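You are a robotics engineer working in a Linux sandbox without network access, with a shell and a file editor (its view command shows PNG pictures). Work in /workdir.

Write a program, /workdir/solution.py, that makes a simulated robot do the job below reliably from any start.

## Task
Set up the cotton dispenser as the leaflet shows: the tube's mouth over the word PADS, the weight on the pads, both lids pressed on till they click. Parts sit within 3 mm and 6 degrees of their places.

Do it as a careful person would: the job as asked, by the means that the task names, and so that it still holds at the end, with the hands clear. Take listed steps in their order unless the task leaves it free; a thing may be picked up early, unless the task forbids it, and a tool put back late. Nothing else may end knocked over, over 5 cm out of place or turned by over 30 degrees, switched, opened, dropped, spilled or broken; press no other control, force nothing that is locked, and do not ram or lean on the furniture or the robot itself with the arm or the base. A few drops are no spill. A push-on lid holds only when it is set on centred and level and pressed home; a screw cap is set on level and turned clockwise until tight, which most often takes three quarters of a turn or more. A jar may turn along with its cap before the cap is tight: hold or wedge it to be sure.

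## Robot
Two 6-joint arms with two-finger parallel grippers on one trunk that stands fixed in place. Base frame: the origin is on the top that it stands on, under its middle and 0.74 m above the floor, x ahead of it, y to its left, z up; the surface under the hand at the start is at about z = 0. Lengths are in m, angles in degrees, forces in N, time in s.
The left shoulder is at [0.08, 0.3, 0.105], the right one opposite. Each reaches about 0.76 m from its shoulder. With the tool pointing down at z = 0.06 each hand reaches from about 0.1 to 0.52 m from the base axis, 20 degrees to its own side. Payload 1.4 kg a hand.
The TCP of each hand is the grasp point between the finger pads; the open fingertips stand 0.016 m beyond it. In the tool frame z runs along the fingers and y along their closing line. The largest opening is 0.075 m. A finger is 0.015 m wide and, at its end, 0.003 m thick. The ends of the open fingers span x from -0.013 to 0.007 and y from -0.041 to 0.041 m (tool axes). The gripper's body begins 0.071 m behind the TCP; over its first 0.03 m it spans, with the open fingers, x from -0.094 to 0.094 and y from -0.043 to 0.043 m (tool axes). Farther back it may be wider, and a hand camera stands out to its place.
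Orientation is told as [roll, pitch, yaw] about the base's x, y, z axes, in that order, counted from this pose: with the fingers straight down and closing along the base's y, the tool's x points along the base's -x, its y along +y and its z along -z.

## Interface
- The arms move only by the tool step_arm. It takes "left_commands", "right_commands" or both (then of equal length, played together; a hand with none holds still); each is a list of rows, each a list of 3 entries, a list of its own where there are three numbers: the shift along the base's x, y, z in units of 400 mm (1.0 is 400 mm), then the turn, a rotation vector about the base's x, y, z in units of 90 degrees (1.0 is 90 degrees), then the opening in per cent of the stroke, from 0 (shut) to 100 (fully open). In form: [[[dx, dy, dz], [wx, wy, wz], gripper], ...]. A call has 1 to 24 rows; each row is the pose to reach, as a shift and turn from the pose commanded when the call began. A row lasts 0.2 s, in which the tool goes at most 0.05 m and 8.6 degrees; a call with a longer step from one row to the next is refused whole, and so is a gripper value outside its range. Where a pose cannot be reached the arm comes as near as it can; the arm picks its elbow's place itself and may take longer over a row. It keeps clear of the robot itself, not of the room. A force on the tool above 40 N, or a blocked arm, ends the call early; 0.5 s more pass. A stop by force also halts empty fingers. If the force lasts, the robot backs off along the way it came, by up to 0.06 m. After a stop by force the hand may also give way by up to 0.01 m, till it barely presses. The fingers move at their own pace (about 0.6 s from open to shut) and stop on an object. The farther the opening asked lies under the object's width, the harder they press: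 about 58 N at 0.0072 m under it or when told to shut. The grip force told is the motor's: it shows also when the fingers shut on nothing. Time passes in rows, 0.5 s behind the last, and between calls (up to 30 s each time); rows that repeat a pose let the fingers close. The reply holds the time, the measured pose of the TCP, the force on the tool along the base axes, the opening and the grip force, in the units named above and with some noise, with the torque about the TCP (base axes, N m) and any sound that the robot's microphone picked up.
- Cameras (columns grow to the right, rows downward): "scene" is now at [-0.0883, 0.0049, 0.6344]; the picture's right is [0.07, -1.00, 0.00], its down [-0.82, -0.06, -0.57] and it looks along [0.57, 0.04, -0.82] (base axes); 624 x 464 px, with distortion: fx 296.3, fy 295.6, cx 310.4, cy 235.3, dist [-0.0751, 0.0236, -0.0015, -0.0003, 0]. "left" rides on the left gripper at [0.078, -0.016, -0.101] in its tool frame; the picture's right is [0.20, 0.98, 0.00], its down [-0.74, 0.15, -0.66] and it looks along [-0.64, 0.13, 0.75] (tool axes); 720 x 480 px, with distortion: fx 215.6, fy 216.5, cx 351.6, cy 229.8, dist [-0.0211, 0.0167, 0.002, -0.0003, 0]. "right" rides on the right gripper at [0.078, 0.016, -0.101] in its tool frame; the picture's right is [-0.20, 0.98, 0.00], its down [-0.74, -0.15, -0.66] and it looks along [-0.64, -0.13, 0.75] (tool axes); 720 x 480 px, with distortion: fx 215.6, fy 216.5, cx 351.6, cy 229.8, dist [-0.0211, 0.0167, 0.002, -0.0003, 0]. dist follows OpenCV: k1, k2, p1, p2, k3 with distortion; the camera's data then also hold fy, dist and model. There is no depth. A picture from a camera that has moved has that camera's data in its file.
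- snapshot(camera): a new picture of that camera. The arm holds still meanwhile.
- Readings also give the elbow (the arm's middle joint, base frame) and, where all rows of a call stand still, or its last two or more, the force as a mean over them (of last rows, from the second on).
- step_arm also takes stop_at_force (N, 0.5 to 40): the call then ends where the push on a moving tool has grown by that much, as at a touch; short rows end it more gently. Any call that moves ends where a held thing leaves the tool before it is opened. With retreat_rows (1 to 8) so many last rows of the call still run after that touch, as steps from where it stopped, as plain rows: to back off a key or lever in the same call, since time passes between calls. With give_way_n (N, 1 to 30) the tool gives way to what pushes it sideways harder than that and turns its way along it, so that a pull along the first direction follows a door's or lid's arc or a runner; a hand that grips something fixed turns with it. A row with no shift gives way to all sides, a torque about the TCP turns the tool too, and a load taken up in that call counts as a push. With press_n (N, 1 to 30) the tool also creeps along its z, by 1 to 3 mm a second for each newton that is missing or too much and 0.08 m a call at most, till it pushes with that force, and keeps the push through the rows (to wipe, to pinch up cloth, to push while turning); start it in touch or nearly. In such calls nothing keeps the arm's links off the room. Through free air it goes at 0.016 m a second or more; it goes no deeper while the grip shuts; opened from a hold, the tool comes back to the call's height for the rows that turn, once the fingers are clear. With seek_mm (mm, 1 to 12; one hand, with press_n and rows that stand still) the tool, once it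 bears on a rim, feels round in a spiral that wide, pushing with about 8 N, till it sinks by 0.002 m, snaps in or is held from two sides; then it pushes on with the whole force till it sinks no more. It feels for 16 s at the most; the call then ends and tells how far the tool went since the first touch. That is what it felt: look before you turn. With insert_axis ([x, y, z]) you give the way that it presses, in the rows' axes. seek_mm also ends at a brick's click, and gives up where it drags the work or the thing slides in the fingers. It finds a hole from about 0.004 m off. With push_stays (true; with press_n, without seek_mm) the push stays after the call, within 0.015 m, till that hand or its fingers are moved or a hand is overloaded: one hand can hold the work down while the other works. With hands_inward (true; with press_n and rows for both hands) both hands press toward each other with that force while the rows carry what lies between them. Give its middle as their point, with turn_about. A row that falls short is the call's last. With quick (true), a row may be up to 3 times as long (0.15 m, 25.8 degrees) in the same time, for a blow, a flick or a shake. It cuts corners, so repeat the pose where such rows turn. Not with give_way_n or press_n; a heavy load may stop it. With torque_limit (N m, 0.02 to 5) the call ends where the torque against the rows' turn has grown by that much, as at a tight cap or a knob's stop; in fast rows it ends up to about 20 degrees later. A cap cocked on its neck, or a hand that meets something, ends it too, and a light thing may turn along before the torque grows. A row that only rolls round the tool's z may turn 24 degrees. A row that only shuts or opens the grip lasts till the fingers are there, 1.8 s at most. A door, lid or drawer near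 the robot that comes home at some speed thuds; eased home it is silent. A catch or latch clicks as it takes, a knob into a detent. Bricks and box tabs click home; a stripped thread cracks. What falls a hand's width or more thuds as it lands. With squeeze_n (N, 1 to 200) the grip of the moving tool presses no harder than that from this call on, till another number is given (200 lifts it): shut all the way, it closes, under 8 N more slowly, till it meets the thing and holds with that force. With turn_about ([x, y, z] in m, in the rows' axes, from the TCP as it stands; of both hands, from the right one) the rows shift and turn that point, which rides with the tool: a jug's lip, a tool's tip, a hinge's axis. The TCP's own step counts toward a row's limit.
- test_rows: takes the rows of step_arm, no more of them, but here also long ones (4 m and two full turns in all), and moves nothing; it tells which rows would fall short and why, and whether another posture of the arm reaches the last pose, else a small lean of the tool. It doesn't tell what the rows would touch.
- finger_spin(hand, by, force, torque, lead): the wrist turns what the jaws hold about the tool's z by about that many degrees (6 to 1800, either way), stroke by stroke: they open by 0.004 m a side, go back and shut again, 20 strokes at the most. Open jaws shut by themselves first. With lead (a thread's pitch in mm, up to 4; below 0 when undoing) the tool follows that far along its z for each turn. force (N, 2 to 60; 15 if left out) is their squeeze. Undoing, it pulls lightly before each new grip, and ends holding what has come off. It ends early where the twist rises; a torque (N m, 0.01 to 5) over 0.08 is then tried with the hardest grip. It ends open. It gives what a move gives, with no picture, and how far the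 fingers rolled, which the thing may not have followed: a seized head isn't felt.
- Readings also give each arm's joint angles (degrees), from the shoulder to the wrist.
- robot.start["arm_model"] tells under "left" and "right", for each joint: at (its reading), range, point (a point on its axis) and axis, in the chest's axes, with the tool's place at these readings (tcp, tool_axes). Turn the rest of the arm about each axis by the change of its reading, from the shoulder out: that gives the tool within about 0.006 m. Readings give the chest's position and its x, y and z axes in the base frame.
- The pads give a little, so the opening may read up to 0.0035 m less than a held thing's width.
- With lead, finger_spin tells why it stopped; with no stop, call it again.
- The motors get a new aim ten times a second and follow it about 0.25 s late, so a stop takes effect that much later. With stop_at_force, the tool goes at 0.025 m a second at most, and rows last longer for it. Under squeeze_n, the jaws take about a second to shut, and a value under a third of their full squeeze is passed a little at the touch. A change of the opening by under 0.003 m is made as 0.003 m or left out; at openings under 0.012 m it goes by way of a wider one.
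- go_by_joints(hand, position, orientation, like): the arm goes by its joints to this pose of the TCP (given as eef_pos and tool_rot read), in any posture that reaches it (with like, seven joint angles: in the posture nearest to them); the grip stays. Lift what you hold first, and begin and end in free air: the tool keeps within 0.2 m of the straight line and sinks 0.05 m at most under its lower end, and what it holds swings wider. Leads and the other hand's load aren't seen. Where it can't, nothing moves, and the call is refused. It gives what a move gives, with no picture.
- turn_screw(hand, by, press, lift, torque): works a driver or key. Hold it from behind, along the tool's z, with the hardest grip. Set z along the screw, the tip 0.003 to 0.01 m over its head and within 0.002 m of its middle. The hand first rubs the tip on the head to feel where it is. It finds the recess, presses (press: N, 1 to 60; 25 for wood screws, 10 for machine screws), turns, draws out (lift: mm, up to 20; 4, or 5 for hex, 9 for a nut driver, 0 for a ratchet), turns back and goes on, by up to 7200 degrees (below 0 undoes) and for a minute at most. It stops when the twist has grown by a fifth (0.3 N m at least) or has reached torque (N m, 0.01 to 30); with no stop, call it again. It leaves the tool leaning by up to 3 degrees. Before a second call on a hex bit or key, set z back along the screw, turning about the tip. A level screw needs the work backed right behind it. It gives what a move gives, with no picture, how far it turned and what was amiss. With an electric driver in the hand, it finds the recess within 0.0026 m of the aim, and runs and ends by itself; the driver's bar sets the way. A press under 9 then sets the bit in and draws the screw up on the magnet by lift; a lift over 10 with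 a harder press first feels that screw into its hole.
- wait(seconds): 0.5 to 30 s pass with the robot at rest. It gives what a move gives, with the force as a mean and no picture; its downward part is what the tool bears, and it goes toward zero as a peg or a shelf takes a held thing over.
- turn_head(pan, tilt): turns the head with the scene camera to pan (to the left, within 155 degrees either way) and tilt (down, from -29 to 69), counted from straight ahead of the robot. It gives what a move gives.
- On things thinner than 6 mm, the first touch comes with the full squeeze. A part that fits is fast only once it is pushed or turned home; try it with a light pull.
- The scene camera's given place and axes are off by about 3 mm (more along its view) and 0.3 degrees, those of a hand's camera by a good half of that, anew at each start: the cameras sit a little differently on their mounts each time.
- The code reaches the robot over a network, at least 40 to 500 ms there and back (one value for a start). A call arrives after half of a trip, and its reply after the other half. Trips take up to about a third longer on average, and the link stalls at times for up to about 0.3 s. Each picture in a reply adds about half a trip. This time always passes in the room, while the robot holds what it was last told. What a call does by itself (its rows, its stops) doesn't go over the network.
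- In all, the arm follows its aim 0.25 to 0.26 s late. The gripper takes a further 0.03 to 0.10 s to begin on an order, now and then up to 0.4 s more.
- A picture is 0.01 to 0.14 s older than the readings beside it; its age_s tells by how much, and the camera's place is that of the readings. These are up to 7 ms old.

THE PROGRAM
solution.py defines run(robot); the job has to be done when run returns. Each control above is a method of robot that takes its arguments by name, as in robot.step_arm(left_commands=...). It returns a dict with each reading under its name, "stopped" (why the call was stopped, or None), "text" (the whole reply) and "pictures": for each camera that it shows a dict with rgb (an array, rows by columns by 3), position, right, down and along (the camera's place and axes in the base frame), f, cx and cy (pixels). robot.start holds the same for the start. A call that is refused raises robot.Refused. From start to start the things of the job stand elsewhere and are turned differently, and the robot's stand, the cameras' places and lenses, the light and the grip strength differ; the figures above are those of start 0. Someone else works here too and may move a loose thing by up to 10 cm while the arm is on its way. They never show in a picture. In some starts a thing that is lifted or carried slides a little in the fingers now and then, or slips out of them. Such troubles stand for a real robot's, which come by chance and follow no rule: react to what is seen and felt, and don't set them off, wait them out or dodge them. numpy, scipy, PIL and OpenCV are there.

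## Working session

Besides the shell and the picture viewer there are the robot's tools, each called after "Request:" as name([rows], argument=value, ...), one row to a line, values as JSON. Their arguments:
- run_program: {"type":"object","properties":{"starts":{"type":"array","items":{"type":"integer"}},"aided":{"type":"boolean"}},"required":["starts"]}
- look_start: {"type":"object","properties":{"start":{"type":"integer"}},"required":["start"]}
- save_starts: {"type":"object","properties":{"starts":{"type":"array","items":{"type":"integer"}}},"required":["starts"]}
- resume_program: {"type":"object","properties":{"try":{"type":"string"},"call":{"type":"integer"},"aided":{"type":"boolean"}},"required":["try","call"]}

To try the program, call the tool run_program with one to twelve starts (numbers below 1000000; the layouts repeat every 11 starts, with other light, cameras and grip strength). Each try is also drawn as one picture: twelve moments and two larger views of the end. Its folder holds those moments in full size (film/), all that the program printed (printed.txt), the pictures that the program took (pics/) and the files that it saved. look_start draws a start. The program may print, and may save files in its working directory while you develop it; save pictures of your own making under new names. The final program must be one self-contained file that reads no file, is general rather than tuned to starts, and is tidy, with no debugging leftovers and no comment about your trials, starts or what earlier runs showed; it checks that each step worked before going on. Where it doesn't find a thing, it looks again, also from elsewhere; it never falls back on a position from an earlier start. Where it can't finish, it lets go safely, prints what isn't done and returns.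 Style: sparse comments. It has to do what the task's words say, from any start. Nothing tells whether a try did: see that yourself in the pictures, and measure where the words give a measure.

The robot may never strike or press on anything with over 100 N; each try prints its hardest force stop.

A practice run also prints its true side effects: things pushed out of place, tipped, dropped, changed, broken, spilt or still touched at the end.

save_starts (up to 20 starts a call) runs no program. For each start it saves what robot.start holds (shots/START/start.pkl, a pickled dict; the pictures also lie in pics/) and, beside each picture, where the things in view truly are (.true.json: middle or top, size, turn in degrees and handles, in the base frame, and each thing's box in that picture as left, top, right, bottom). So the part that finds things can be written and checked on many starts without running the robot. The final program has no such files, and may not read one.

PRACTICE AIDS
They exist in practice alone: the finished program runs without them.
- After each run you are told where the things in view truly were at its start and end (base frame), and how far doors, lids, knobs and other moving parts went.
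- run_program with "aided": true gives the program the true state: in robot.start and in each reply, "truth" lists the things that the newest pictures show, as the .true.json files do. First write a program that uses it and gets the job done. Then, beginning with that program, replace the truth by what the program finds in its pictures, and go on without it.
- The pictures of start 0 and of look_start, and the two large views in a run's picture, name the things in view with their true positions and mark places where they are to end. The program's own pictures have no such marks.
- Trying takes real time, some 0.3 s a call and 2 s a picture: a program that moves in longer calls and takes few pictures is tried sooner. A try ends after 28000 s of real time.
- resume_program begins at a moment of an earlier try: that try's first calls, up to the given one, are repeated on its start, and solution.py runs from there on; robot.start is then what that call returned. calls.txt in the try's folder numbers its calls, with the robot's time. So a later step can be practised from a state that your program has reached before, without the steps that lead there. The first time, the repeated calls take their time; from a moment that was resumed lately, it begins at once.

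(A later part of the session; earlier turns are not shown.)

```bash
cd /workdir; cat src/a_*.py src/b_*.py src/c_*.py src/d_*.py
```

```text
"""Assembles the cotton dispenser: tube, pads, weight, round lid, jar, buds, square lid, toner.

Edge models of the parts are fitted to the pictures. One Kalman filter holds the parts' poses
together with the errors of arms and cameras, and every grasp and insertion is aimed by it.
Poses are 4x4 matrices in metres; a part's origin is the middle of its foot, its front is -y.
"""
from collections import namedtuple
from contextlib import suppress
from copy import copy
from itertools import combinations, product

import cv2
import numpy as np
from scipy.spatial.transform import Rotation

MM = 1e-3
DEG = np.pi / 180
UP = np.array([0.0, 0.0, 1.0])
DOWN = np.diag([-1.0, 1.0, -1.0])
SIDES = {'left': 1, 'right': -1}


class Trouble(Exception):
    """A step did not go as it should."""


# ---------------------------------------------------------------- geometry

def rot(v):
    return cv2.Rodrigues(np.asarray(v, float))[0]


def spin(axis, angle):
    R = np.zeros(np.shape(angle) + (3, 3))
    i, j = (axis + 1) % 3, (axis + 2) % 3
    R[..., axis, axis] = 1
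    R[..., i, i] = R[..., j, j] = np.cos(angle)
    R[..., j, i], R[..., i, j] = np.sin(angle), -np.sin(angle)
    return R


def rotvec(R):
    return Rotation.from_matrix(R).as_rotvec()


def frame(p=(0, 0, 0), R=np.eye(3)):
    T = np.zeros(np.broadcast_shapes(np.shape(p)[:-1], np.shape(R)[:-2]) + (4, 4))
    T[..., :3, :3], T[..., :3, 3], T[..., 3, 3] = R, p, 1
    return T


def upright(x, y, z=0.0, yaw=0.0):
    return frame((x, y, z), spin(2, yaw))


def twist(v):
    return frame(v[:3], rot(v[3:]))


def untwist(T):
    return np.r_[T[:3, 3], rotvec(T[:3, :3])]


def inv(T):
    return frame(-T[:3, :3].T @ T[:3, 3], T[:3, :3].T)


def adjoint(T):
    A = np.zeros((6, 6))
    A[:3, :3] = A[3:, 3:] = T[:3, :3]
    A[:3, 3:] = np.cross(T[:3, 3], T[:3, :3].T).T
    return A


def apply(T, P):
    return P @ np.swapaxes(T[..., :3, :3], -1, -2) + (T[:3, 3] if T.ndim == 2 else T[..., None, :3, 3])


def raised(T, dz):
    return frame(np.multiply.outer(dz, UP)) @ T


def sigmas(level, height, lean, yaw):
    """Standard deviations of a pose, from millimetres and degrees."""
    return np.array([level * MM, level * MM, height * MM, lean * DEG, lean * DEG, yaw * DEG])


def unit(v):
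    return v / np.maximum(np.linalg.norm(v, axis=-1, keepdims=True), 1e-12)


def wrap(a, period=2 * np.pi):
    return (a + period / 2) % period - period / 2


def yaw_of(T):
    return np.arctan2(T[1, 0] - T[0, 1], T[0, 0] + T[1, 1])


def lean_of(T):
    return np.arccos(np.clip(T[2, 2], -1, 1))


# ---------------------------------------------------------------- models of the parts

# Kinds of edge: steps to a brighter, bamboo, pink or teal inside; bright and teal lines; any step;
# and the edge of a top face, which is brighter than the wall under it.
BRIGHT, BAMBOO, PINK, TEAL, RIM, TRIM, STEP, TOP = range(8)
MIXES = np.float32([[0.33, 0.34, 0.33], [0.4, 0.5, -0.9], [1.1, -2.6, 1.5], [-1.5, 0.4, 1.1],
                    [0.33, 0.34, 0.33], [-1, 0.4, 0.3]])


class Shape:
    """Edges and opaque solids of a part, given in millimetres.

    skin: the kind of its outline. proof: the quality of fit that shows it to be there.
    """

    def __init__(self, spacing=4.0, skin=STEP, proof=0.45):
        self.spacing, self.skin, self.proof = spacing, skin, proof
        self.rows = np.zeros((0, 12))
        self.barrels = []
        self.solids = []

    @staticmethod
    def _rows(P, along, out, kind, width, weight):
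        one = np.ones((len(P), 1))
        return np.hstack([P * MM, along * one * MM, out * one, one * [kind, width * MM, weight]])

    def _line(self, a, b, out, kind, width=0.0, weight=1.0):
        a, b = np.array(a, float), np.array(b, float)
        n = max(1, round(np.linalg.norm(b - a) / self.spacing))
        P = a + np.outer((np.arange(n) + 0.5) / n, b - a)
        return self._rows(P, (b - a) / n, unit(np.array(out, float)), kind, width, weight)

    def line(self, a, b, out, kind=STEP, width=0.0, weight=1.0):
        self.rows = np.vstack([self.rows, self._line(a, b, out, kind, width, weight)])
        return self

    def ring(self, r, z, kind=STEP, width=0.0, weight=1.0, at=(0, 0), arc=180.0, sign=1, rise=0):
        n = max(6, round(2 * arc * DEG * r / self.spacing))
        a = ((np.arange(n) + 0.5) / n * 2 - 1) * arc * DEG
        out = np.c_[np.sin(a), -np.cos(a), 0 * a]
        along = np.cross(UP, out) * 2 * arc * DEG * r / n
        rows = self._rows(out * r + [*at, z], along, UP * rise if rise else out * sign, kind, width, weight)
        self.rows = np.vstack([self.rows, rows])
        return self

    def rect(self, hx, hy, z, kind=STEP, width=0.0, weight=1.0, at=(0, 0), cut=1.0, sign=1):
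        c = np.array([*at, z])
        for s in (-1, 1):
            self.line(c + [cut - hx, s * hy, 0], c + [hx - cut, s * hy, 0], (0, s * sign, 0), kind, width, weight)
            self.line(c + [s * hx, cut - hy, 0], c + [s * hx, hy - cut, 0], (s * sign, 0, 0), kind, width, weight)
        return self

    def window(self, r, arc, z0, z1, kind, width=0.0, weight=1.0):
        for s, z in ((1, z0), (-1, z1)):
            x, y = s * r * np.sin(arc * DEG), -r * np.cos(arc * DEG)
            self.line((x, y, z0 + 1), (x, y, z1 - 1), (s * y, -s * x, 0), kind, width, weight)
            self.ring(r, z, kind, width, weight, arc=arc - 2, rise=s)
        return self

    def barrel(self, r, z0, z1, kind=STEP, weight=1.0, square=False):
        self.barrels.append((r, z0, z1, kind, weight, square))
        return self

    def solid(self, hx, hy, z0, z1):
        """A box, or a cylinder of radius hx where hy is 0."""
        self.solids.append(np.array([hx, hy, z0, z1]) * MM)
        return self

    def cylinder(self, r, z0, z1, weight=1.0, foot=1.0):
        if foot:
            self.ring(r, z0, weight=weight * foot)
        return self.ring(r, z1, TOP, weight=weight).barrel(r, z0, z1, weight=weight).solid(r, 0, z0, z1)

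    def drum(self, r, z0, z1):
        return self.ring(r, z0).ring(r, z1).barrel(r, z0, z1).solid(r, 0, z0, z1)

    def box(self, h, z0, z1):
        for x, y in product((-h, h), repeat=2):
            self.line((x, y, z0 + 1), (x, y, z1 - 1), (x, y, 0))
        return self.rect(h, h, z0).rect(h, h, z1).solid(h, h, z0, z1)

    def on_table(self):
        """The same shape where it is sure to be brighter than its own shadow."""
        shape = copy(self)
        shape.skin = BRIGHT if self.skin == STEP else self.skin
        return shape

    def edges(self, eye):
        """All edge samples, with the outlines of the upright walls as seen from eye."""
        rows = [self.rows]
        far, toward = np.hypot(*eye[:2]) / MM, np.arctan2(eye[1], eye[0])
        for r, z0, z1, kind, weight, square in self.barrels:
            if far < 1.5 * r:
                continue
            if square:
                C = r * np.array([[1, 1], [1, -1], [-1, 1], [-1, -1.0]])
                d = eye[:2] / MM - C
                a = wrap(np.arctan2(d[:, 1], d[:, 0]) - toward)
                ends = C[[a.argmin(), a.argmax()]]
            else:
                a = toward + np.array([-1, 1]) * np.arccos(r / far)
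                ends = r * np.c_[np.cos(a), np.sin(a)]
            rows += [self._line((*e, z0), (*e, z1), (*e, 0), kind, 0, weight) for e in ends]
        return np.vstack(rows)

    def hides(self, eye, P, shrink=0.0, reach=1.0):
        """Which rays from eye through the points P meet a solid before reach."""
        d = P - eye
        d = np.where(np.abs(d) < 1e-9, 1e-9, d)
        hit = np.zeros(len(P), bool)
        for hx, hy, z0, z1 in self.solids:
            spans = [(np.array([[z0 + shrink], [z1 - shrink]]) - eye[2]) / d[:, 2]]
            if hy:
                spans += [(np.array([[shrink - h], [h - shrink]]) - eye[i]) / d[:, i] for i, h in enumerate((hx, hy))]
            else:
                a, b = (d[:, :2] ** 2).sum(1), d[:, :2] @ eye[:2]
                root = np.sqrt(np.maximum(b * b - a * (eye[:2] @ eye[:2] - (hx - shrink) ** 2), 0))
                spans.append(np.array([-b - root, -b + root]) / a)
            spans = np.array(spans)
            hit |= np.maximum(spans.min(1).max(0), 0) < np.minimum(spans.max(1).min(0), reach)
        return hit


class Grip:
    """A way to hold a part, given in millimetres and degrees.

    tip: height of the fingertips. width: between the jaws. slant: of the fingers to the part's axis.
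    lean: of the part when it is put down from this grip.
    """

    def __init__(self, tip, width, slant=0, lean=0):
        self.tip, self.width, self.slant, self.lean = tip * MM, width * MM, slant * DEG, lean * DEG


class Part:
    """What is known of a part beforehand, given in millimetres, degrees and newtons.

    body: solids for collision checks. period: the turn after which it looks the same, 0 if round.
    home, seat: the part that takes it, and its place there. entry: height of that part's opening.
    play: room to each side there. grips: the usual one, and one for when it lies upside down.
    fallen, leans: how it looks and how it leans when it has fallen over.
    """

    def __init__(self, name, shape, body, period, home=None, seat=(0, 0, 0), entry=0,
                 play=0, squeeze=0, grips=(None,), fallen=None, leans=(90,)):
        self.name, self.shape, self.body, self.period = name, shape, np.array(body) * MM, period * DEG
        self.home, self.seat, self.entry, self.play = home, frame(np.array(seat) * MM), entry * MM, play * MM
        self.squeeze, self.grips, self.grip = squeeze, grips, grips[0]
        self.fallen, self.leans = fallen or shape, np.array(leans) * DEG
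        self.height, self.radius = self.body[:, 3].max(), np.hypot(*self.body[:, :2].T).max()
        self.screen = shape if shape.solids else fallen or Shape().solid(*body[0])
        a = np.arange(8) * np.pi / 4
        around = np.c_[np.cos(a), np.sin(a)]
        self.hull = np.array([(*p, z) for hx, hy, z0, z1 in self.body for z in np.linspace(z0, z1, 3)
                              for p in (around.round() * [hx, hy] if hy else around * hx)])

    def shape_at(self, T, on_table=False):
        return self.fallen if lean_of(T) > 45 * DEG else self.shape.on_table() if on_table else self.shape

    def grip_at(self, T):
        return self.grips[-1] if lean_of(T) > 120 * DEG else self.grip

    def leaning(self, lean):
        """Its pose on the table at that lean, with its middle over the origin."""
        T = frame(R=spin(0, lean)) @ frame(-UP * self.height / 2)
        return raised(T, -apply(T, self.hull)[:, 2].min())


def block_shape():
    shape = Shape(6).rect(102, 46, 28, TOP, cut=6).rect(102, 46, 0.4, cut=6, weight=0.3).solid(102, 46, 0, 28)
    shape.ring(27.8, 28, BRIGHT, at=(-61.5, -0.4), sign=-1).ring(19.8, 28, BRIGHT, at=(66.25, -0.4), sign=-1)
    shape.rect(24.9, 24.9, 28, BRIGHT, at=(6.4, -0.4), sign=-1)
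    for z, out in ((6.1, -1), (22.3, 1)):
        shape.line((-92, -46.2, z), (92, -46.2, z), (0, 0, out), BRIGHT, weight=0.5)
    return shape


def bottle():
    return Shape().ring(18.6, 2.3, TEAL).barrel(18.6, 3, 74, TEAL).solid(18.6, 0, 2.3, 76).cylinder(11.85, 86.8, 106)


def knob():
    return Shape(3, BAMBOO).cylinder(8.7, 15, 27.7, 0.4, 0.5)


def band():
    shape = Shape(3).ring(17.2, 22.5, PINK, rise=-1).ring(17.2, 51.7, PINK, rise=1)
    return shape.barrel(17.2, 22.5, 51.7, PINK).solid(17.2, 0, 3, 70)


LEAFLETS = [Part('leaflet', Shape(10).rect(210, 148.5, 0, BRIGHT), [(212, 150, -40, 0)], 360) for _ in range(2)]
LEAFLET_STANCE = frame((0, 0, 0.138), spin(0, 58.7 * DEG))
BLOCK = Part('block', block_shape(), [(102, 46, 0, 28)], 360)
TUBE = Part(
    'tube', Shape(proof=0.27).ring(25.4, 118.2, RIM, 2.4).barrel(26.95, 6, 112, BRIGHT, 0.4)
    .ring(24.35, 18.1, BRIGHT, weight=0.4).window(26.95, 43.3, 18.7, 44.6, TRIM, 1.6, 1.3),
    [(27, 0, 0, 118)], 360, BLOCK, (-61.5, -0.4, 14), entry=28, play=0.8, squeeze=30,
    grips=[Grip(94, 54), Grip(18, 54, 120, 90)], fallen=Shape(5, proof=0.42).drum(27, 0, 118), leans=(90, 180))
PADS = Part(
    'pad stack', Shape().cylinder(22.4, 2.3, 65.3, foot=0.7),
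    [(22.5, 0, 0, 66)], 0, TUBE, (0, 0, 18), entry=118, play=1.6, squeeze=20,
    grips=[Grip(50, 45)], fallen=Shape(4, BRIGHT).drum(22.4, 0.5, 65.3))
WEIGHT = Part(
    'weight', Shape(3).ring(22.45, 7.3).solid(22.45, 0, 7.05, 7.3).solid(5.5, 0, 7.3, 22)
    .ring(6.6, 23, TOP, weight=0.4).solid(6.6, 0, 22, 23),
    [(23, 0, 0, 8), (7, 0, 8, 23)], 0, TUBE, (0, 0, 84), entry=118, play=1.3, squeeze=40,
    grips=[Grip(11, 13), Grip(0, 45, 75, 45)], fallen=Shape(3).ring(22.45, 0).solid(22.45, 0, 0, 0.3), leans=(135,))
ROUND_LID = Part(
    'round lid', knob().cylinder(26.8, 7.9, 15.2).cylinder(23.4, 3, 7.9, 0.4),
    [(27, 0, 0, 15), (8, 0, 15, 28)], 0, TUBE, (0, 0, 110.7), entry=118, play=1.2, squeeze=40,
    grips=[Grip(16.5, 16), Grip(5, 54, 75, 45)], leans=(145,))
JAR = Part(
    'jar', Shape(5, proof=0.27).rect(22.55, 22.55, 88, RIM, 1.8).barrel(23.25, 5, 84, BRIGHT, 0.5, True)
    .rect(20.65, 20.65, 6.5, BRIGHT, weight=0.5),
    [(24, 24, 0, 88)], 90, BLOCK, (6.4, -0.4, 14), entry=28, play=0.9, squeeze=30,
    grips=[Grip(64, 48), Grip(16, 48, 120, 90)], fallen=Shape(5, proof=0.42).box(24, 0, 88), leans=(90, 180))
BUDS = Part(
    'bud sheaf', band(),
    [(18, 0, 0, 73)], 0, JAR, (0, 0, 6), entry=88, play=2.5, squeeze=20,
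    grips=[Grip(52, 35)], fallen=band().barrel(17.2, 3, 13, BRIGHT).barrel(17.2, 61, 71, BRIGHT))
SQUARE_LID = Part(
    'square lid', knob().rect(23.9, 23.9, 14.9, TOP).rect(23.9, 23.9, 8.2).solid(23.9, 23.9, 8.2, 14.9)
    .rect(20.8, 20.8, 3, weight=0.4).solid(20.8, 20.8, 3, 8.2),
    [(24, 24, 0, 15), (8, 0, 15, 28)], 90, JAR, (0, 0, 80.5), entry=88, play=1.2, squeeze=40,
    grips=[Grip(16.5, 16), Grip(5, 48, 75, 45)], leans=(90, 142))
TONER = Part(
    'toner', bottle().window(18.7, 68.6, 28, 62.5, TEAL),
    [(19, 0, 0, 84), (12, 0, 84, 106)], 360, BLOCK, (66.25, -0.4, 14), entry=28, play=0.8, squeeze=40,
    grips=[Grip(88, 24)], fallen=bottle())
STEPS = (TUBE, PADS, WEIGHT, ROUND_LID, JAR, BUDS, SQUARE_LID, TONER)
LIDS = (ROUND_LID, SQUARE_LID)
TWO_ENDED = (TUBE, PADS, JAR, BUDS)


# ---------------------------------------------------------------- fitting models to pictures

Fit = namedtuple('Fit', 'pose info pull count quality strain')


class View:
    """One picture, and the fitting of edge models to it."""

    def __init__(self, name, picture):
        self.name = name
        rgb = np.asarray(picture['rgb'], np.float32)
        self.size = np.array(rgb.shape[1::-1])
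        self.focal = np.array([picture['f'], picture.get('fy', picture['f'])])
        self.centre = np.array([picture['cx'], picture['cy']])
        self.dist = np.array(picture.get('dist', np.zeros(5)), float)
        axes = np.c_[picture['right'], picture['down'], picture['along']]
        self.told = frame(picture['position'], Rotation.from_matrix(axes).as_matrix())
        grey = rgb.mean(2) + 1
        lit = grey > np.percentile(grey, 35)
        self.level = float(np.median(grey[lit]))
        self.rgb = cv2.GaussianBlur(rgb / np.median(rgb[lit] / grey[lit, None], 0), (0, 0), 0.6)
        grey = self.rgb.mean(2)
        self.noise = max(0.5, 1.48 * float(np.median(np.abs(grey[:, 2:] - grey[:, :-2])[lit[:, 2:]])))
        self.covered, self.stale = np.zeros((2, *grey.shape), np.uint8)

    def compare(self, earlier):
        """Marks as stale where no edge has come or gone since an earlier picture from the same place."""
        if np.allclose(self.told, earlier.told, atol=1e-3):
            change = self.rgb - earlier.rgb * np.median((self.rgb + 1) / (earlier.rgb + 1))
            change = np.abs(cv2.GaussianBlur(change, (0, 0), 1.5) - cv2.GaussianBlur(change, (0, 0), 5)).max(2)
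            self.stale |= cv2.erode(np.uint8(change < 5 * np.median(change)), np.ones((11, 11)))

    def project(self, P):
        z = np.maximum(P[..., 2], 1e-3)
        x, y = np.clip(P[..., 0] / z, -4, 4), np.clip(P[..., 1] / z, -4, 4)
        k1, k2, p1, p2, k3 = self.dist
        r2 = x * x + y * y
        k = 1 + r2 * (k1 + r2 * (k2 + r2 * k3))
        u = x * k + 2 * p1 * x * y + p2 * (r2 + 2 * x * x)
        v = y * k + 2 * p2 * x * y + p1 * (r2 + 2 * y * y)
        return np.stack([u, v], -1) * self.focal + self.centre

    def sample(self, uv, image=None):
        image = self.rgb if image is None else image
        flat = uv.reshape(-1, 2).astype(np.float32)
        n = len(flat)
        grid = np.pad(flat, ((0, -n % 1024), (0, 0))).reshape(-1, 1024, 2)
        out = cv2.remap(image, grid, None, cv2.INTER_LINEAR, borderMode=cv2.BORDER_REPLICATE)
        return out.reshape((-1,) + image.shape[2:])[:n].reshape(uv.shape[:-1] + image.shape[2:])

    def shows(self, P, uv, masked=True):
        seen = (P[..., 2] > 0.015) & (uv > 4).all(-1) & (uv < self.size - 5).all(-1)
        return seen & (self.sample(uv, self.covered) == 0) if masked else seen

    def cover(self, P, margin=2):
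        """Marks the hull of the points P (camera frame) as hidden."""
        if len(P) and P[:, 2].min() > 0.005:
            hull = cv2.convexHull(np.clip(self.project(P), -4000, 4000).round().astype(np.int32))
            cv2.fillConvexPoly(self.covered, hull, 255)
            cv2.polylines(self.covered, [hull], True, 255, 2 * margin)

    def outline(self, shape, M, screens=(), masked=True, framed=True):
        """The edge samples of a shape at pose M (camera frame) that this picture can show."""
        eye = inv(M)[:3, 3]
        E = shape.edges(eye)
        P = apply(M, E[:, :3])
        seen = ~shape.hides(eye, E[:, :3], 0.1 * MM) & (self.shows(P, self.project(P), masked) | (not framed))
        for other, pose in screens:
            back = inv(pose)
            seen &= ~other.hides(back[:3, 3], apply(back, P), -0.7 * MM, 0.98)
        ray = E[:, :3] - eye
        across = np.cross(unit(ray), unit(E[:, 3:6]))
        seen &= np.linalg.norm(across, axis=1) > 0.2
        pixel = unit(across) * (P[:, 2] ** 2 / np.linalg.norm(P, axis=1) / self.focal[0])[:, None]
        inner, crowded = np.ones(len(E), bool), np.zeros(len(E), bool)
        for s in (-1, 1):  # an inner edge right beside the outline can't be told from it
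            near, far = (shape.hides(eye, E[:, :3] + s * k * pixel, reach=9) for k in (0.5, 3.0))
            crowded |= near & ~far
            inner &= near
        E[~inner & (E[:, 9] >= STEP), 9] = shape.skin
        E[E[:, 9] == TOP, 9] = BRIGHT
        return E[seen & ~(inner & crowded)]

    def trace(self, E, M):
        """Pixels, tangents, outward normals, line widths, and pixel motion per twist of the part."""
        R = M[:3, :3]
        P = apply(M, E[:, :3])
        uv = self.project(P)
        D = np.stack([self.project(P + 1e-5 * R[:, i]) - uv for i in range(3)], 2) / 1e-5
        along = np.einsum('nij,nj->ni', D, E[:, 3:6])
        normal = unit(along[:, ::-1] * [1, -1])
        out = np.einsum('ni,nij,nj->n', normal, D, E[:, 6:9])
        normal *= np.where(out < 0, -1, 1)[:, None]
        gain = np.linalg.norm(np.einsum('ni,nij->nj', normal, D), axis=1)
        width = E[:, 10] * np.where(E[:, 9] == RIM, np.abs(out), gain)
        return uv, along, normal, width, np.concatenate([D, np.cross(E[:, None, :3], D)], 2)

    def contrast(self, kind, at, normal, width, along=None, image=None, reach=1.0):
        """Edge strength, in units of noise, at pixels at[sample, trial]."""
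        out = np.zeros(at.shape[:2], np.float32)
        for k in np.unique(kind).astype(int):
            i = kind == k
            n = normal[i] if normal.ndim == 3 else normal[i, None]
            taps = [0] if along is None else [t * along[i, None] for t in (-0.4, -0.2, 0, 0.2, 0.4)]

            def colour(offset):
                return sum(self.sample(at[i] + offset * n + t, image) for t in taps) / len(taps)

            if k == STEP:
                d = colour(-reach) - colour(reach)
                grey = d @ MIXES[BRIGHT]
                out[i] = np.sqrt(np.maximum(2 * (d * d) @ MIXES[BRIGHT] - grey ** 2, 0))
            elif k < RIM:
                out[i] = (colour(-reach) - colour(reach)) @ MIXES[k]
            else:
                mix = MIXES[k]
                w = width[i].reshape(i.sum(), -1, 1)
                middle = (colour(w / 4) + colour(-w / 4)) @ mix / 2
                a, b = (middle - colour(s * (w / 2 + 1.3 * reach)) @ mix for s in (-1, 1))
                out[i] = (a * b > 0) * ((a + b) / 2 - 0.25 * np.sign(a) * np.abs(a - b))
        return out / self.noise

    def match(self, E, M, reach):
        """For each sample: offset to the likeliest edge along its normal, trust in it, Jacobian."""
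        uv, along, normal, width, J = self.trace(E, M)
        d = np.arange(-reach - 0.5, reach + 0.6, 0.5)
        c = self.contrast(E[:, 9], uv[:, None] + d[:, None] * normal[:, None], normal, width, along).clip(0)
        mid = c[:, 1:-1]
        peak = (mid >= c[:, :-2]) & (mid > c[:, 2:])
        merit = peak * mid / (mid + 8) * np.exp(-0.5 * (d[1:-1] / (0.7 * reach)) ** 2)
        i, k = np.arange(len(E)), merit.argmax(1) + 1
        a, b, e = c[i, k - 1], c[i, k], c[i, k + 1]
        offset = d[k] + 0.25 * np.clip((a - e) / np.minimum(a - 2 * b + e, -1e-6), -1, 1)
        trust = (merit.max(1) > 0) * b ** 3 / (b ** 3 + 2.2 ** 3)
        return offset, trust, np.einsum('ni,nij->nj', normal, J)

    def refine(self, shape, M0, prior, start, screens=(), masked=True, reaches=(4, 3, 2, 2)):
        """Pulls the pose onto the nearest edges. Gives a Fit, or None where too little shows."""
        stiff, M = np.linalg.inv(prior), start
        for reach in reaches:
            E = self.outline(shape, M, screens, masked)
            if len(E) < 12:
                return None
            offset, trust, J = self.match(E, M, reach)
            away, step = untwist(inv(M0) @ M), np.zeros(6)
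            for scale in np.geomspace(reach * 0.7, max(0.45, reach * 0.2), 5):
                agree = trust / (1 + ((offset - J @ step) / scale / 1.5) ** 2) ** 2
                w = agree * E[:, 11] / 0.6 ** 2
                step = np.linalg.solve(J.T * w @ J + stiff, J.T @ (w * offset) - stiff @ away)
            M = M @ twist(step)
        w *= min(1.0, 250 / max(w.sum(), 1e-6))
        away, info = untwist(inv(M0) @ M), J.T * w @ J
        return Fit(M, info, info @ away + J.T @ (w * (offset - J @ step)), len(E),
                   float(agree @ E[:, 11] / E[:, 11].sum()), float(away @ stiff @ away))

    def fit(self, shape, M, prior, screens=(), masked=True):
        """Best pose near M, where prior is the covariance of M's error as a twist of the part."""
        E = self.outline(shape, M, screens, masked)
        if len(E) < 12:
            return None
        E = E[::len(E) // 130 + 1]
        uv, _, normal, width, J = self.trace(E, M)
        shift = J.mean(0)
        spread = shift @ prior @ shift.T
        span = np.minimum(3.2 * np.sqrt(np.diag(spread)), 60)
        starts = [M]
        if span.max() > 3:
            pitch = max(1.0, span.max() / 25)
            grid = np.stack(np.meshgrid(*(np.arange(-s, s + pitch, pitch) for s in span)), -1).reshape(-1, 2)
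            pull = grid @ np.linalg.inv(spread)
            cost = (pull * grid).sum(1)
            grid, steps, cost = grid[cost < 12], pull[cost < 12] @ shift @ prior, cost[cost < 12]
            at = uv[:, None] + np.einsum('nij,kj->nki', J, steps)
            c = self.contrast(E[:, 9], at, normal, width, image=cv2.GaussianBlur(self.rgb, (0, 0), 1.1), reach=1.6)
            score = E[:, 11] @ (c / (np.abs(c) + 3)) / E[:, 11].sum() - 0.003 * cost
            for _ in range(3):
                if len(score) and score.max() > 0:
                    k = score.argmax()
                    starts.append(M @ twist(steps[k]))
                    score[np.linalg.norm(grid - grid[k], axis=1) < 4] = 0
        fits = [self.refine(shape, M, prior, s, screens, masked, (5, 4, 3) if span.max() > 12 else (3,)) for s in starts]
        fits = [self.refine(shape, M, prior, f.pose, screens, masked, (2,)) for f in fits if f]
        best = max(filter(None, fits), key=lambda f: f.quality - 0.003 * f.strain, default=None)
        return best and self.refine(shape, M, prior, best.pose, screens, masked, (3, 2, 2))

    def support(self, shape, M, par=0.0):
        """Summed edge strength along the outline; each sample scores from -1 to 1, less par."""
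        E = self.outline(shape, M)
        if not len(E):
            return 0.0
        uv, along, normal, width, _ = self.trace(E, M)
        c = self.contrast(E[:, 9], uv[:, None], normal, width, along)[:, 0]
        return E[:, 11] @ (c / (np.abs(c) + 2) - par)

    def scan(self, part, camera, stances, area):
        """Poses of a part that rests, in one of the stances, within a table area; the likeliest first."""
        back, tile, found = inv(camera), 0.16 * camera[2, 3], []
        extent = np.ptp(part.shape.rows[:, :3], axis=0).max()
        blurred = {}
        for x in np.arange(area[0][0] + tile / 2, area[1][0] + tile / 2, tile):
            for y in np.arange(area[0][1] + tile / 2, area[1][1] + tile / 2, tile):
                middle = apply(back, np.array([x, y, 0.03]))
                if middle[2] < 0.06 or (np.abs(self.project(middle) - self.centre) > 0.55 * self.size).any():
                    continue
                pixel = middle[2] / self.focal[0]
                blur = int(np.clip(extent / pixel / 45 + 0.5, 1, 3))
                if blur not in blurred:
                    blurred[blur] = cv2.GaussianBlur(self.rgb, (0, 0), 0.7 * blur)
                n = int(tile / (1.4 * blur * pixel)) + 1
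                shifts = np.array([(i, j, 0) for i in range(n) for j in range(n)]) / n * tile - [tile / 2, tile / 2, 0]
                shifts = shifts[(shifts[:, :2] + [x, y] < area[1] + MM).all(1)]
                for stance in stances:
                    T = frame((x, y, 0)) @ stance
                    E = self.outline(part.shape_at(T, True), back @ T, framed=False)
                    if len(E) < 12:
                        continue
                    E = E[::len(E) // 60 + 1]
                    _, _, normal, width, _ = self.trace(E, back @ T)
                    P = apply(back, apply(T, E[:, :3])[:, None] + shifts).astype(np.float32)
                    at = self.project(P)
                    c = self.contrast(E[:, 9], at, normal, width, image=blurred[blur], reach=blur)
                    w = E[:, 11:] * self.shows(P, at)
                    score = (w * c / (np.abs(c) + 2)).sum(0) / np.maximum(w.sum(0), 0.7 * E[:, 11].sum())
                    found.append((score.max(), frame(shifts[score.argmax()]) @ T))
        return [T for _, T in sorted(found, key=lambda f: -f[0])]
```

```bash
cd /workdir; cat src/e_*.py src/f_*.py src/g_*.py
```

```text
# ---------------------------------------------------------------- kinematics

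# Joints: swing, shoulder, elbow, wrist pitch, wrist tilt, roll. With all at zero the upper arm
# stands upright, the forearm points ahead and the tool down.
LIMITS = np.array([[-148, -88, -70, -178, -88, -118], [148, 118, 85, -2, 88, 118]]) * DEG
AXES = (2, 1, 1, 1, 0, 2)
LINKS = np.array([[20, 0, 0], [0, 0, 264], [245, 0, 60], [0, 0, -73.9], [0, 0, 0], [-44, 0, -166.3]]) * MM
ROOTS = {hand: np.array([0.06, 0.3 * side, 0.105]) for hand, side in SIDES.items()}


def skeleton(hand, q):
    """Tool pose, joint positions and joint axes; q may be a stack of postures."""
    R, p = np.eye(3), ROOTS[hand] + 0 * q[..., :3]
    points, axes = [], []
    for i, axis in enumerate(AXES):
        R = R @ spin(axis, q[..., i])
        points.append(p)
        axes.append(R[..., axis])
        p = p + R @ LINKS[i]
    return frame(p, R @ DOWN), np.stack(points, -2), np.stack(axes, -2)


def forward(hand, q):
    return skeleton(hand, q)[0]


def inverse(hand, T):
    """Posture for a tool pose, or a stack of them; the elbow is past its limit where it is too far."""
    R = T[..., :3, :3] @ DOWN
    wrist = T[..., :3, 3] - R @ LINKS[5] - ROOTS[hand]
    swing = np.arctan2(wrist[..., 1], wrist[..., 0])
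    R = spin(2, -swing) @ R
    pitch = np.arctan2(R[..., 0, 2], R[..., 2, 2])
    x = np.hypot(wrist[..., 0], wrist[..., 1]) - LINKS[0, 0] - LINKS[3, 2] * np.sin(pitch)
    z = wrist[..., 2] - LINKS[3, 2] * np.cos(pitch)
    upper, fore, span = LINKS[1, 2], np.linalg.norm(LINKS[2]), np.hypot(x, z)
    bend = np.arccos(np.clip((span ** 2 - upper ** 2 - fore ** 2) / (2 * upper * fore), -1, 1))
    shoulder = np.arctan2(x, z) - np.arctan2(fore * np.sin(bend), upper + fore * np.cos(bend))
    elbow = bend - np.arctan2(*LINKS[2, ::2])
    return np.stack([swing, shoulder, elbow, pitch - shoulder - elbow,
                     -np.arcsin(np.clip(R[..., 1, 2], -1, 1)), np.arctan2(R[..., 1, 0], R[..., 1, 1])], -1)


def jacobian(hand, q, point):
    """Motion of a point of the tool, and the tool's turn, per turn of each joint."""
    T, points, axes = skeleton(hand, q)
    return np.c_[np.cross(axes, apply(T, point) - points), axes].T


def leeway(q):
    """Angle left to the nearest joint limit."""
    return np.minimum(q - LIMITS[0], LIMITS[1] - q).min(-1)


def pointing(yaw, tilt):
    """Tool axes with the jaws closing level and the fingers leaning toward yaw by tilt."""
    return spin(2, yaw) @ spin(1, -tilt) @ DOWN


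# ---------------------------------------------------------------- the robot's own shape

STROKE = 75 * MM
TIP = np.array([0, 0, 16 * MM])
FINGER_OUTLINE = np.array([[5.4, 24.4, -50.5], [5.4, 8, -11.3], [5, 3.5, 16], [5, 0.7, 16], [-5.5, 0.7, 16.3],
                           [-18.5, 0.7, 2.5], [-51, 2.8, -33.7]])
FINGER_ROOT = np.array([[6, 25, -70], [6, 0, -70], [-75, 0, -60], [-75, 25, -60]])


def fingers(points, width):
    """A finger's points (mm, y from its inner face) on both jaws."""
    return [(points + [0, width / MM / 2, 0]) * [1, side, 1] for side in (-1, 1)]


def finger_shape(width):
    shape = Shape(3)
    for side, P in zip((-1, 1), fingers(FINGER_OUTLINE, width)):
        for k in range(len(P) - 1):
            shape.line(P[k], P[k + 1], (0, side * np.sign(k - 2), -(k == 2)), BRIGHT)
    return shape


def gripper_hulls(width):
    """Convex pieces of the gripper as its own camera sees it."""
    pieces = fingers(FINGER_OUTLINE[1:6], width) + fingers(np.r_[FINGER_OUTLINE[[0, 1, 5]], FINGER_ROOT], width)
    return [P * MM for P in pieces + [np.array(list(product((6, -94), (-45, 45), (-60, -130))))]]


def balls(hand, q, width):
    """Centres (for a stack of postures) and radii of balls that fill the arm and the gripper."""
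    finger = np.array([[3, 2, 14], [-3, 2, 14], [3, 4, 2], [-15, 3, 2], [3, 6, -11], [-27, 5, -11], [3, 12, -25],
                       [-18, 12, -25], [-40, 10, -25], [3, 20, -42], [-26, 20, -42], [-55, 18, -42]])
    groups = [(np.vstack(fingers(finger, width)), 2),
              (np.vstack(fingers(np.array([[x, 14, -58] for x in (-6, -31, -56, -81)]), width)), 13),
              ([(x, y, -75) for x in (-9, -44, -79) for y in (-29, 0, 29)], 17),
              ([(-44, 0, z) for z in (-110, -145, -180)], 36),
              ([(84, -17 * SIDES[hand], -109), (30, -8 * SIDES[hand], -120)], 29)]
    T, joints, _ = skeleton(hand, q)
    links = [joints[:, [i]] * (1 - t) + joints[:, [i + 1]] * t for i in (2, 1) for t in np.linspace(1, 0.2, 5)]
    centres = np.concatenate([apply(T, np.vstack([P for P, _ in groups]) * MM)] + links, 1)
    return centres, np.array([r for P, r in groups for _ in P] + [45] * len(links)) * MM


def elbow_room(hand, q, width):
    """Distance left, for a stack of postures, till the robot holds the hand off its own body."""
    y, side = width / MM / 2, SIDES[hand]
    spots = np.array([(x, s * (y + out), z, r) for s in (-1, 1)
                      for x, out, z, r in ((-7, 10, -66, 13), (-60, 10, -66, 13), (0, 2, 14, 2))]
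                     + [(86, -21 * side, -127, 9), (61, -11 * side, -130, 6)]) * MM
    T, joints, _ = skeleton(hand, q)
    P = apply(T, spots[:, :3])
    foot, out, upper = P - ROOTS[hand] * [1, 1, 0], P - joints[:, [1]], unit(joints[:, [2]] - joints[:, [1]])
    offsets = [np.maximum(np.abs(foot) - [0, 0, 0.12], 0), np.maximum(np.abs(foot) - [0.007, 0.085, 0.043], 0),
               out - upper * (out * upper).sum(-1, keepdims=True).clip(0), P * [1, 1, 0]]
    gaps = np.linalg.norm(offsets, axis=-1) - np.reshape([0.065, 0.042, 0.053, 0.06], (4, 1, 1))
    return (gaps - spots[:, 3]).min((0, 2))


# ---------------------------------------------------------------- where everything is

class World:
    """Kalman filter over a tree of poses: the parts, the cameras, and the arms with their errors."""

    WANDER = sigmas(1.0, 1.0, 0.25, 0.25)

    def __init__(self):
        self.slot, self.parent, self.told, self.value = {}, {}, {}, {}
        self.posture, self.heading = {}, {}
        self.cov = np.zeros((0, 0))
        self.put('scene', np.eye(4), sigmas(3.5, 7, 0.35, 0.35))

    def add_arm(self, hand, q, mount):
        self.posture[hand], self.heading[hand], self.told[hand] = q, np.zeros(6), mount
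        self.put((hand, 'zero'), np.zeros(6), np.array([1.2, 1.2, 1.2, 2.2, 2.2, 2.2]) * DEG)
        self.put((hand, 'play'), np.array([-0.2, 0, 0, 0, -0.2, -0.1]) * DEG, np.full(6, 0.1 * DEG))
        self.put((hand, 'root'), frame(ROOTS[hand]), sigmas(7, 6, 0.7, 0.7))
        self.put((hand, 'tool'), np.eye(4), self.WANDER, (hand, 'root'))
        self.put(hand, np.eye(4), sigmas(1.8, 3.5, 0.2, 0.2), (hand, 'tool'))

    def put(self, key, value, sigma, parent=None):
        if key not in self.slot:
            self.slot[key] = slice(len(self.cov), len(self.cov) + 6)
            self.cov = np.pad(self.cov, (0, 6))
        i = self.slot[key]
        self.cov[i] = self.cov[:, i] = 0
        self.cov[i, i] = np.diag(sigma ** 2)
        self.parent[key], self.value[key] = parent, value

    def forget(self, part):
        self.value.pop(part, None)
        self.parent[part] = None

    def save(self):
        return dict(self.slot), dict(self.parent), dict(self.value), self.cov.copy()

    def restore(self, saved):
        self.slot, self.parent, self.value, self.cov = (item.copy() for item in saved)

    def parts(self):
        return [key for key in self.value if isinstance(key, Part)]

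    def offset(self, hand):
        return self.value[hand, 'zero'] + self.value[hand, 'play'] * self.heading[hand]

    def chain(self, key):
        """A pose in the base frame, and its twist per error of the state."""
        if key is None:
            return np.eye(4), np.zeros((6, len(self.cov)))
        T, J = self.chain(self.parent[key])
        if isinstance(key, tuple) and key[1] == 'tool':
            hand = key[0]
            tool, points, axes = skeleton(hand, self.posture[hand] + self.offset(hand))
            T = T @ frame(-ROOTS[hand])
            J[:, self.slot[hand, 'zero']] = adjoint(T) @ np.c_[np.cross(points, axes), axes].T
            J[:, self.slot[hand, 'play']] = J[:, self.slot[hand, 'zero']] * self.heading[hand]
            T = T @ tool
        T = T @ self.told.get(key, np.eye(4)) @ self.value[key]
        J[:, self.slot[key]] = adjoint(T)
        return T, J

    def pose(self, key):
        return self.chain(key)[0]

    def middle(self, part):
        return apply(self.pose(part), UP * part.height / 2)

    def relative(self, base, key):
        (A, Ja), (B, Jb) = self.chain(base), self.chain(key)
        return inv(A) @ B, adjoint(inv(B)) @ (Jb - Ja)

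    def stand(self, hand):
        return self.value[hand, 'root'] @ frame(-ROOTS[hand])

    def aim(self, hand, T):
        """The joint readings with which the tool truly is at T."""
        return inverse(hand, inv(self.stand(hand)) @ T @ inv(self.value[hand, 'tool'])) - self.offset(hand)

    def reach(self, hand, q):
        return self.stand(hand) @ forward(hand, q + self.offset(hand)) @ self.value[hand, 'tool']

    def move(self, hand, q, heading):
        """New joint readings; the error that the arm's model leaves over fades with the way gone."""
        key = hand, 'tool'
        keep, i = np.exp(-np.linalg.norm(q - self.posture[hand]) / (50 * DEG)), self.slot[key]
        self.value[key] = twist(keep * untwist(self.value[key]))
        self.cov[i] *= keep
        self.cov[:, i] *= keep
        self.cov[i, i] += np.diag(self.WANDER ** 2) * (1 - keep ** 2)
        self.posture[hand], self.heading[hand] = q, heading

    def jolt(self, key, sigma, height=0.0):
        """Covariance of a disturbance along the base's axes, about a point on the part's axis."""
        A = adjoint(frame(UP * height, self.pose(key)[:3, :3].T))
        return A * sigma ** 2 @ A.T

    def loosen(self, key, cov):
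        self.cov[self.slot[key], self.slot[key]] += cov

    def attach(self, key, parent):
        self.value[key], H = self.relative(parent, key)
        self.parent[key] = parent
        self.cov[self.slot[key]] = H @ self.cov
        self.cov[:, self.slot[key]] = self.cov @ H.T

    def update(self, H, info, pull, floor=0.0):
        gain = self.cov @ H.T @ np.linalg.inv(np.eye(len(H)) + info @ (H @ self.cov @ H.T + floor))
        step = gain @ pull
        self.cov -= gain @ info @ H @ self.cov
        self.cov = (self.cov + self.cov.T) / 2
        for key, value in self.value.items():
            d = step[self.slot[key]]
            self.value[key] = value + d if value.ndim == 1 else value @ twist(d)

    def assume(self, base, key, T, sigma):
        """Takes in that the pose of key on base is T, within sigma."""
        M, H = self.relative(base, key)
        self.update(H, np.diag(sigma ** -2), untwist(inv(M) @ T) / sigma ** 2)


# ---------------------------------------------------------------- driving an arm

class Arm:
    """Drives one arm through postures, with each joint's command led ahead by its friction."""

    STIFFNESS = np.array([80.0, 80, 80, 10, 10, 10])

    def __init__(self, robot, hand, world):
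        self.robot, self.hand, self.world, self.tool = robot, hand, world, (hand, 'tool')
        self.heading, self.drag, self.bias = np.zeros(6), np.zeros((2, 6)), np.zeros(3)
        self.read(robot.start)
        self.command, self.opening, self.hold, self.heard = self.pose, self.width, None, ''
        world.add_arm(hand, self.q, inv(self.pose) @ View(hand, robot.start['pictures'][hand]).told)

    def read(self, reply):
        turn = Rotation.from_euler('xyz', reply[self.hand + '_tool_rot'], degrees=True).as_matrix()
        self.pose = frame(reply[self.hand + '_eef_pos'] + self.bias, turn @ DOWN)
        self.q = inverse(self.hand, self.pose)
        self.width, self.force = reply[self.hand + '_width'], np.array(reply[self.hand + '_force'])

    def sync(self, pose):
        """Takes over the pose that comes with a picture; the plain readings are a little off it."""
        self.bias += 0.7 * (pose - self.pose)[:3, 3]
        self.pose, self.q = pose, inverse(self.hand, pose)
        self.world.move(self.hand, self.q, self.heading)

    def load(self):
        return next((part for part in self.world.parts() if self.world.parent[part] == self.tool), None)

    def grips(self):
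        return -4.5 * MM < self.width - self.hold.width < 2.5 * MM

    def heard_click(self):
        return 'snap' in self.heard or 'click' in self.heard

    def rows(self, poses):
        grip = float(np.clip(100 * self.opening / STROKE, 0, 100))
        return {self.hand + '_commands': [
            [((T - self.command)[:3, 3] / 0.4).tolist(),
             (rotvec(T[:3, :3] @ self.command[:3, :3].T) / (90 * DEG)).tolist(), grip] for T in poses]}

    def can_reach(self, postures):
        return 'fall short' not in self.robot.test_rows(**self.rows(forward(self.hand, postures)))['text']

    def play(self, poses, **options):
        try:
            reply = self.robot.step_arm(**self.rows(poses), **options)
        except self.robot.Refused as refusal:
            raise Trouble(f'the {self.hand} arm refused a move ({refusal})') from None
        self.read(reply)
        self.world.move(self.hand, self.q, self.heading)
        self.heard += reply['text']
        if reply['stopped']:
            self.command = self.pose
            raise Trouble(f"the {self.hand} arm was stopped ({reply['stopped']})")
        if 'out of reach' in reply['text']:
            self.reset()
            raise Trouble(f'the {self.hand} arm fell short')
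        self.command = poses[-1]

    def reset(self):
        """Rows count from the commanded pose, so it is set anew once it is no longer known."""
        for T in (self.pose, self.command):
            with suppress(self.robot.Refused):
                turn = Rotation.from_matrix(T[:3, :3] @ DOWN).as_euler('xyz', degrees=True)
                self.read(self.robot.go_by_joints(hand=self.hand, position=T[:3, 3].tolist(), orientation=turn.tolist()))
                self.command = T
                return self.world.move(self.hand, self.q, self.heading)

    def send(self, postures):
        poses = [self.command]
        for T in forward(self.hand, np.array(postures)):
            last, way = poses[-1], untwist(inv(poses[-1]) @ T)
            n = int(max(np.linalg.norm(way[:3]) / 0.048, np.linalg.norm(way[3:]) / (8.3 * DEG))) + 1
            poses += [last @ twist(way * (k + 1) / n) for k in range(n)]
        for i in range(1, len(poses), 24):
            self.play(poses[i:i + 24])

    def lead(self, q, way):
        """The command under which joints that come the given way (0: at rest) stop at q."""
        T, joints, _ = skeleton(self.hand, q * [0, 1, 1, 1, 1, 1])
        load = abs(np.dot([2.0, 2.3, 1.1], np.r_[joints[2:4, 0], T[0, 3]] - joints[1, 0]))
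        friction = np.array([0.45, 0.15 + load, 1.25, 1.2, 1.05, 0.9]) * DEG
        return q + way * friction + (self.drag[0] * (1 - way) + self.drag[1] * (1 + way)) / 2

    def learn(self, goal, way):
        if np.abs(goal - self.q).max() > 3.5 * DEG:
            raise Trouble(f'something holds the {self.hand} arm back')
        miss = np.clip(goal - self.q, -DEG, DEG)
        self.drag = np.clip(self.drag + 0.45 * miss * [way < 0, way > 0], -1.5 * DEG, 1.5 * DEG)

    def follow(self, path, pace=0.03, free=True):
        """Goes through the postures, easing in and out; pace is the longest row."""
        path = np.vstack([self.q, path])
        shift = np.linalg.norm(np.diff(forward(self.hand, path)[:, :3, 3], axis=0), axis=1)
        gone = np.r_[0, np.cumsum(np.maximum(shift, 0.25 * np.abs(np.diff(path, axis=0)).max(1)) + 1e-9)]
        n = int(gone[-1] / pace) + 3
        speed = np.minimum(np.minimum(np.arange(n), np.arange(n)[::-1]) + 1, 3)
        at = np.r_[0, np.cumsum(speed)] / speed.sum() * gone[-1]
        path = np.array([np.interp(at, gone, joint) for joint in path.T]).T
        ways = np.sign(np.diff(path, axis=0)) * (np.ptp(path, axis=0) > 0.25 * DEG)
        rows = [self.lead(q, way) for q, way in zip(path[1:], ways)]
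        self.heading = np.where(ways[-1], ways[-1], self.heading)
        self.send(rows + rows[-1:] * 2 + [self.lead(path[-1], 0)])
        if free:
            self.learn(path[-1], ways[-1] * (ways[-1] * (path[-1] - path[-6:][0]) > 0.7 * DEG))

    def stroke(self, goal, way):
        """Backs joints off and runs them up to the goal: from rest they would stick, then jump."""
        self.heading = np.where(way, way, self.heading)
        self.send([self.lead(goal - way * 0.8 * DEG, -way)] * 2 + [self.lead(goal, way)] * 3 + [self.lead(goal, 0)])
        self.learn(goal, way)

    def bow(self, angle, push=0.0):
        """Turns the shoulder alone, then bears down with push newtons; the other joints hold."""
        way = np.eye(6)[1] * np.sign(angle)
        brace = -push * jacobian(self.hand, self.q, TIP)[2] / self.STIFFNESS
        rows = [self.lead(self.q + way * abs(angle) * t, way) + brace * t for t in (0.3, 0.7, 1, 1, 1)]
        self.heading = np.where(way, way, self.heading)
        self.send(rows + [self.lead(self.q + way * abs(angle) / 2, 0)])

    def rest(self):
        self.send([self.lead(self.q, 0)] * 3)

    def grip(self, opening, squeeze=None):
        unchanged, self.opening = opening == self.opening, min(opening, STROKE)
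        for _ in range(0 if unchanged else 6):
            before = self.width
            self.play([self.command] * 2, **({'squeeze_n': squeeze} if squeeze else {}))
            if abs(self.width - before) < 0.4 * MM or abs(self.width - self.opening) < MM:
                break
```

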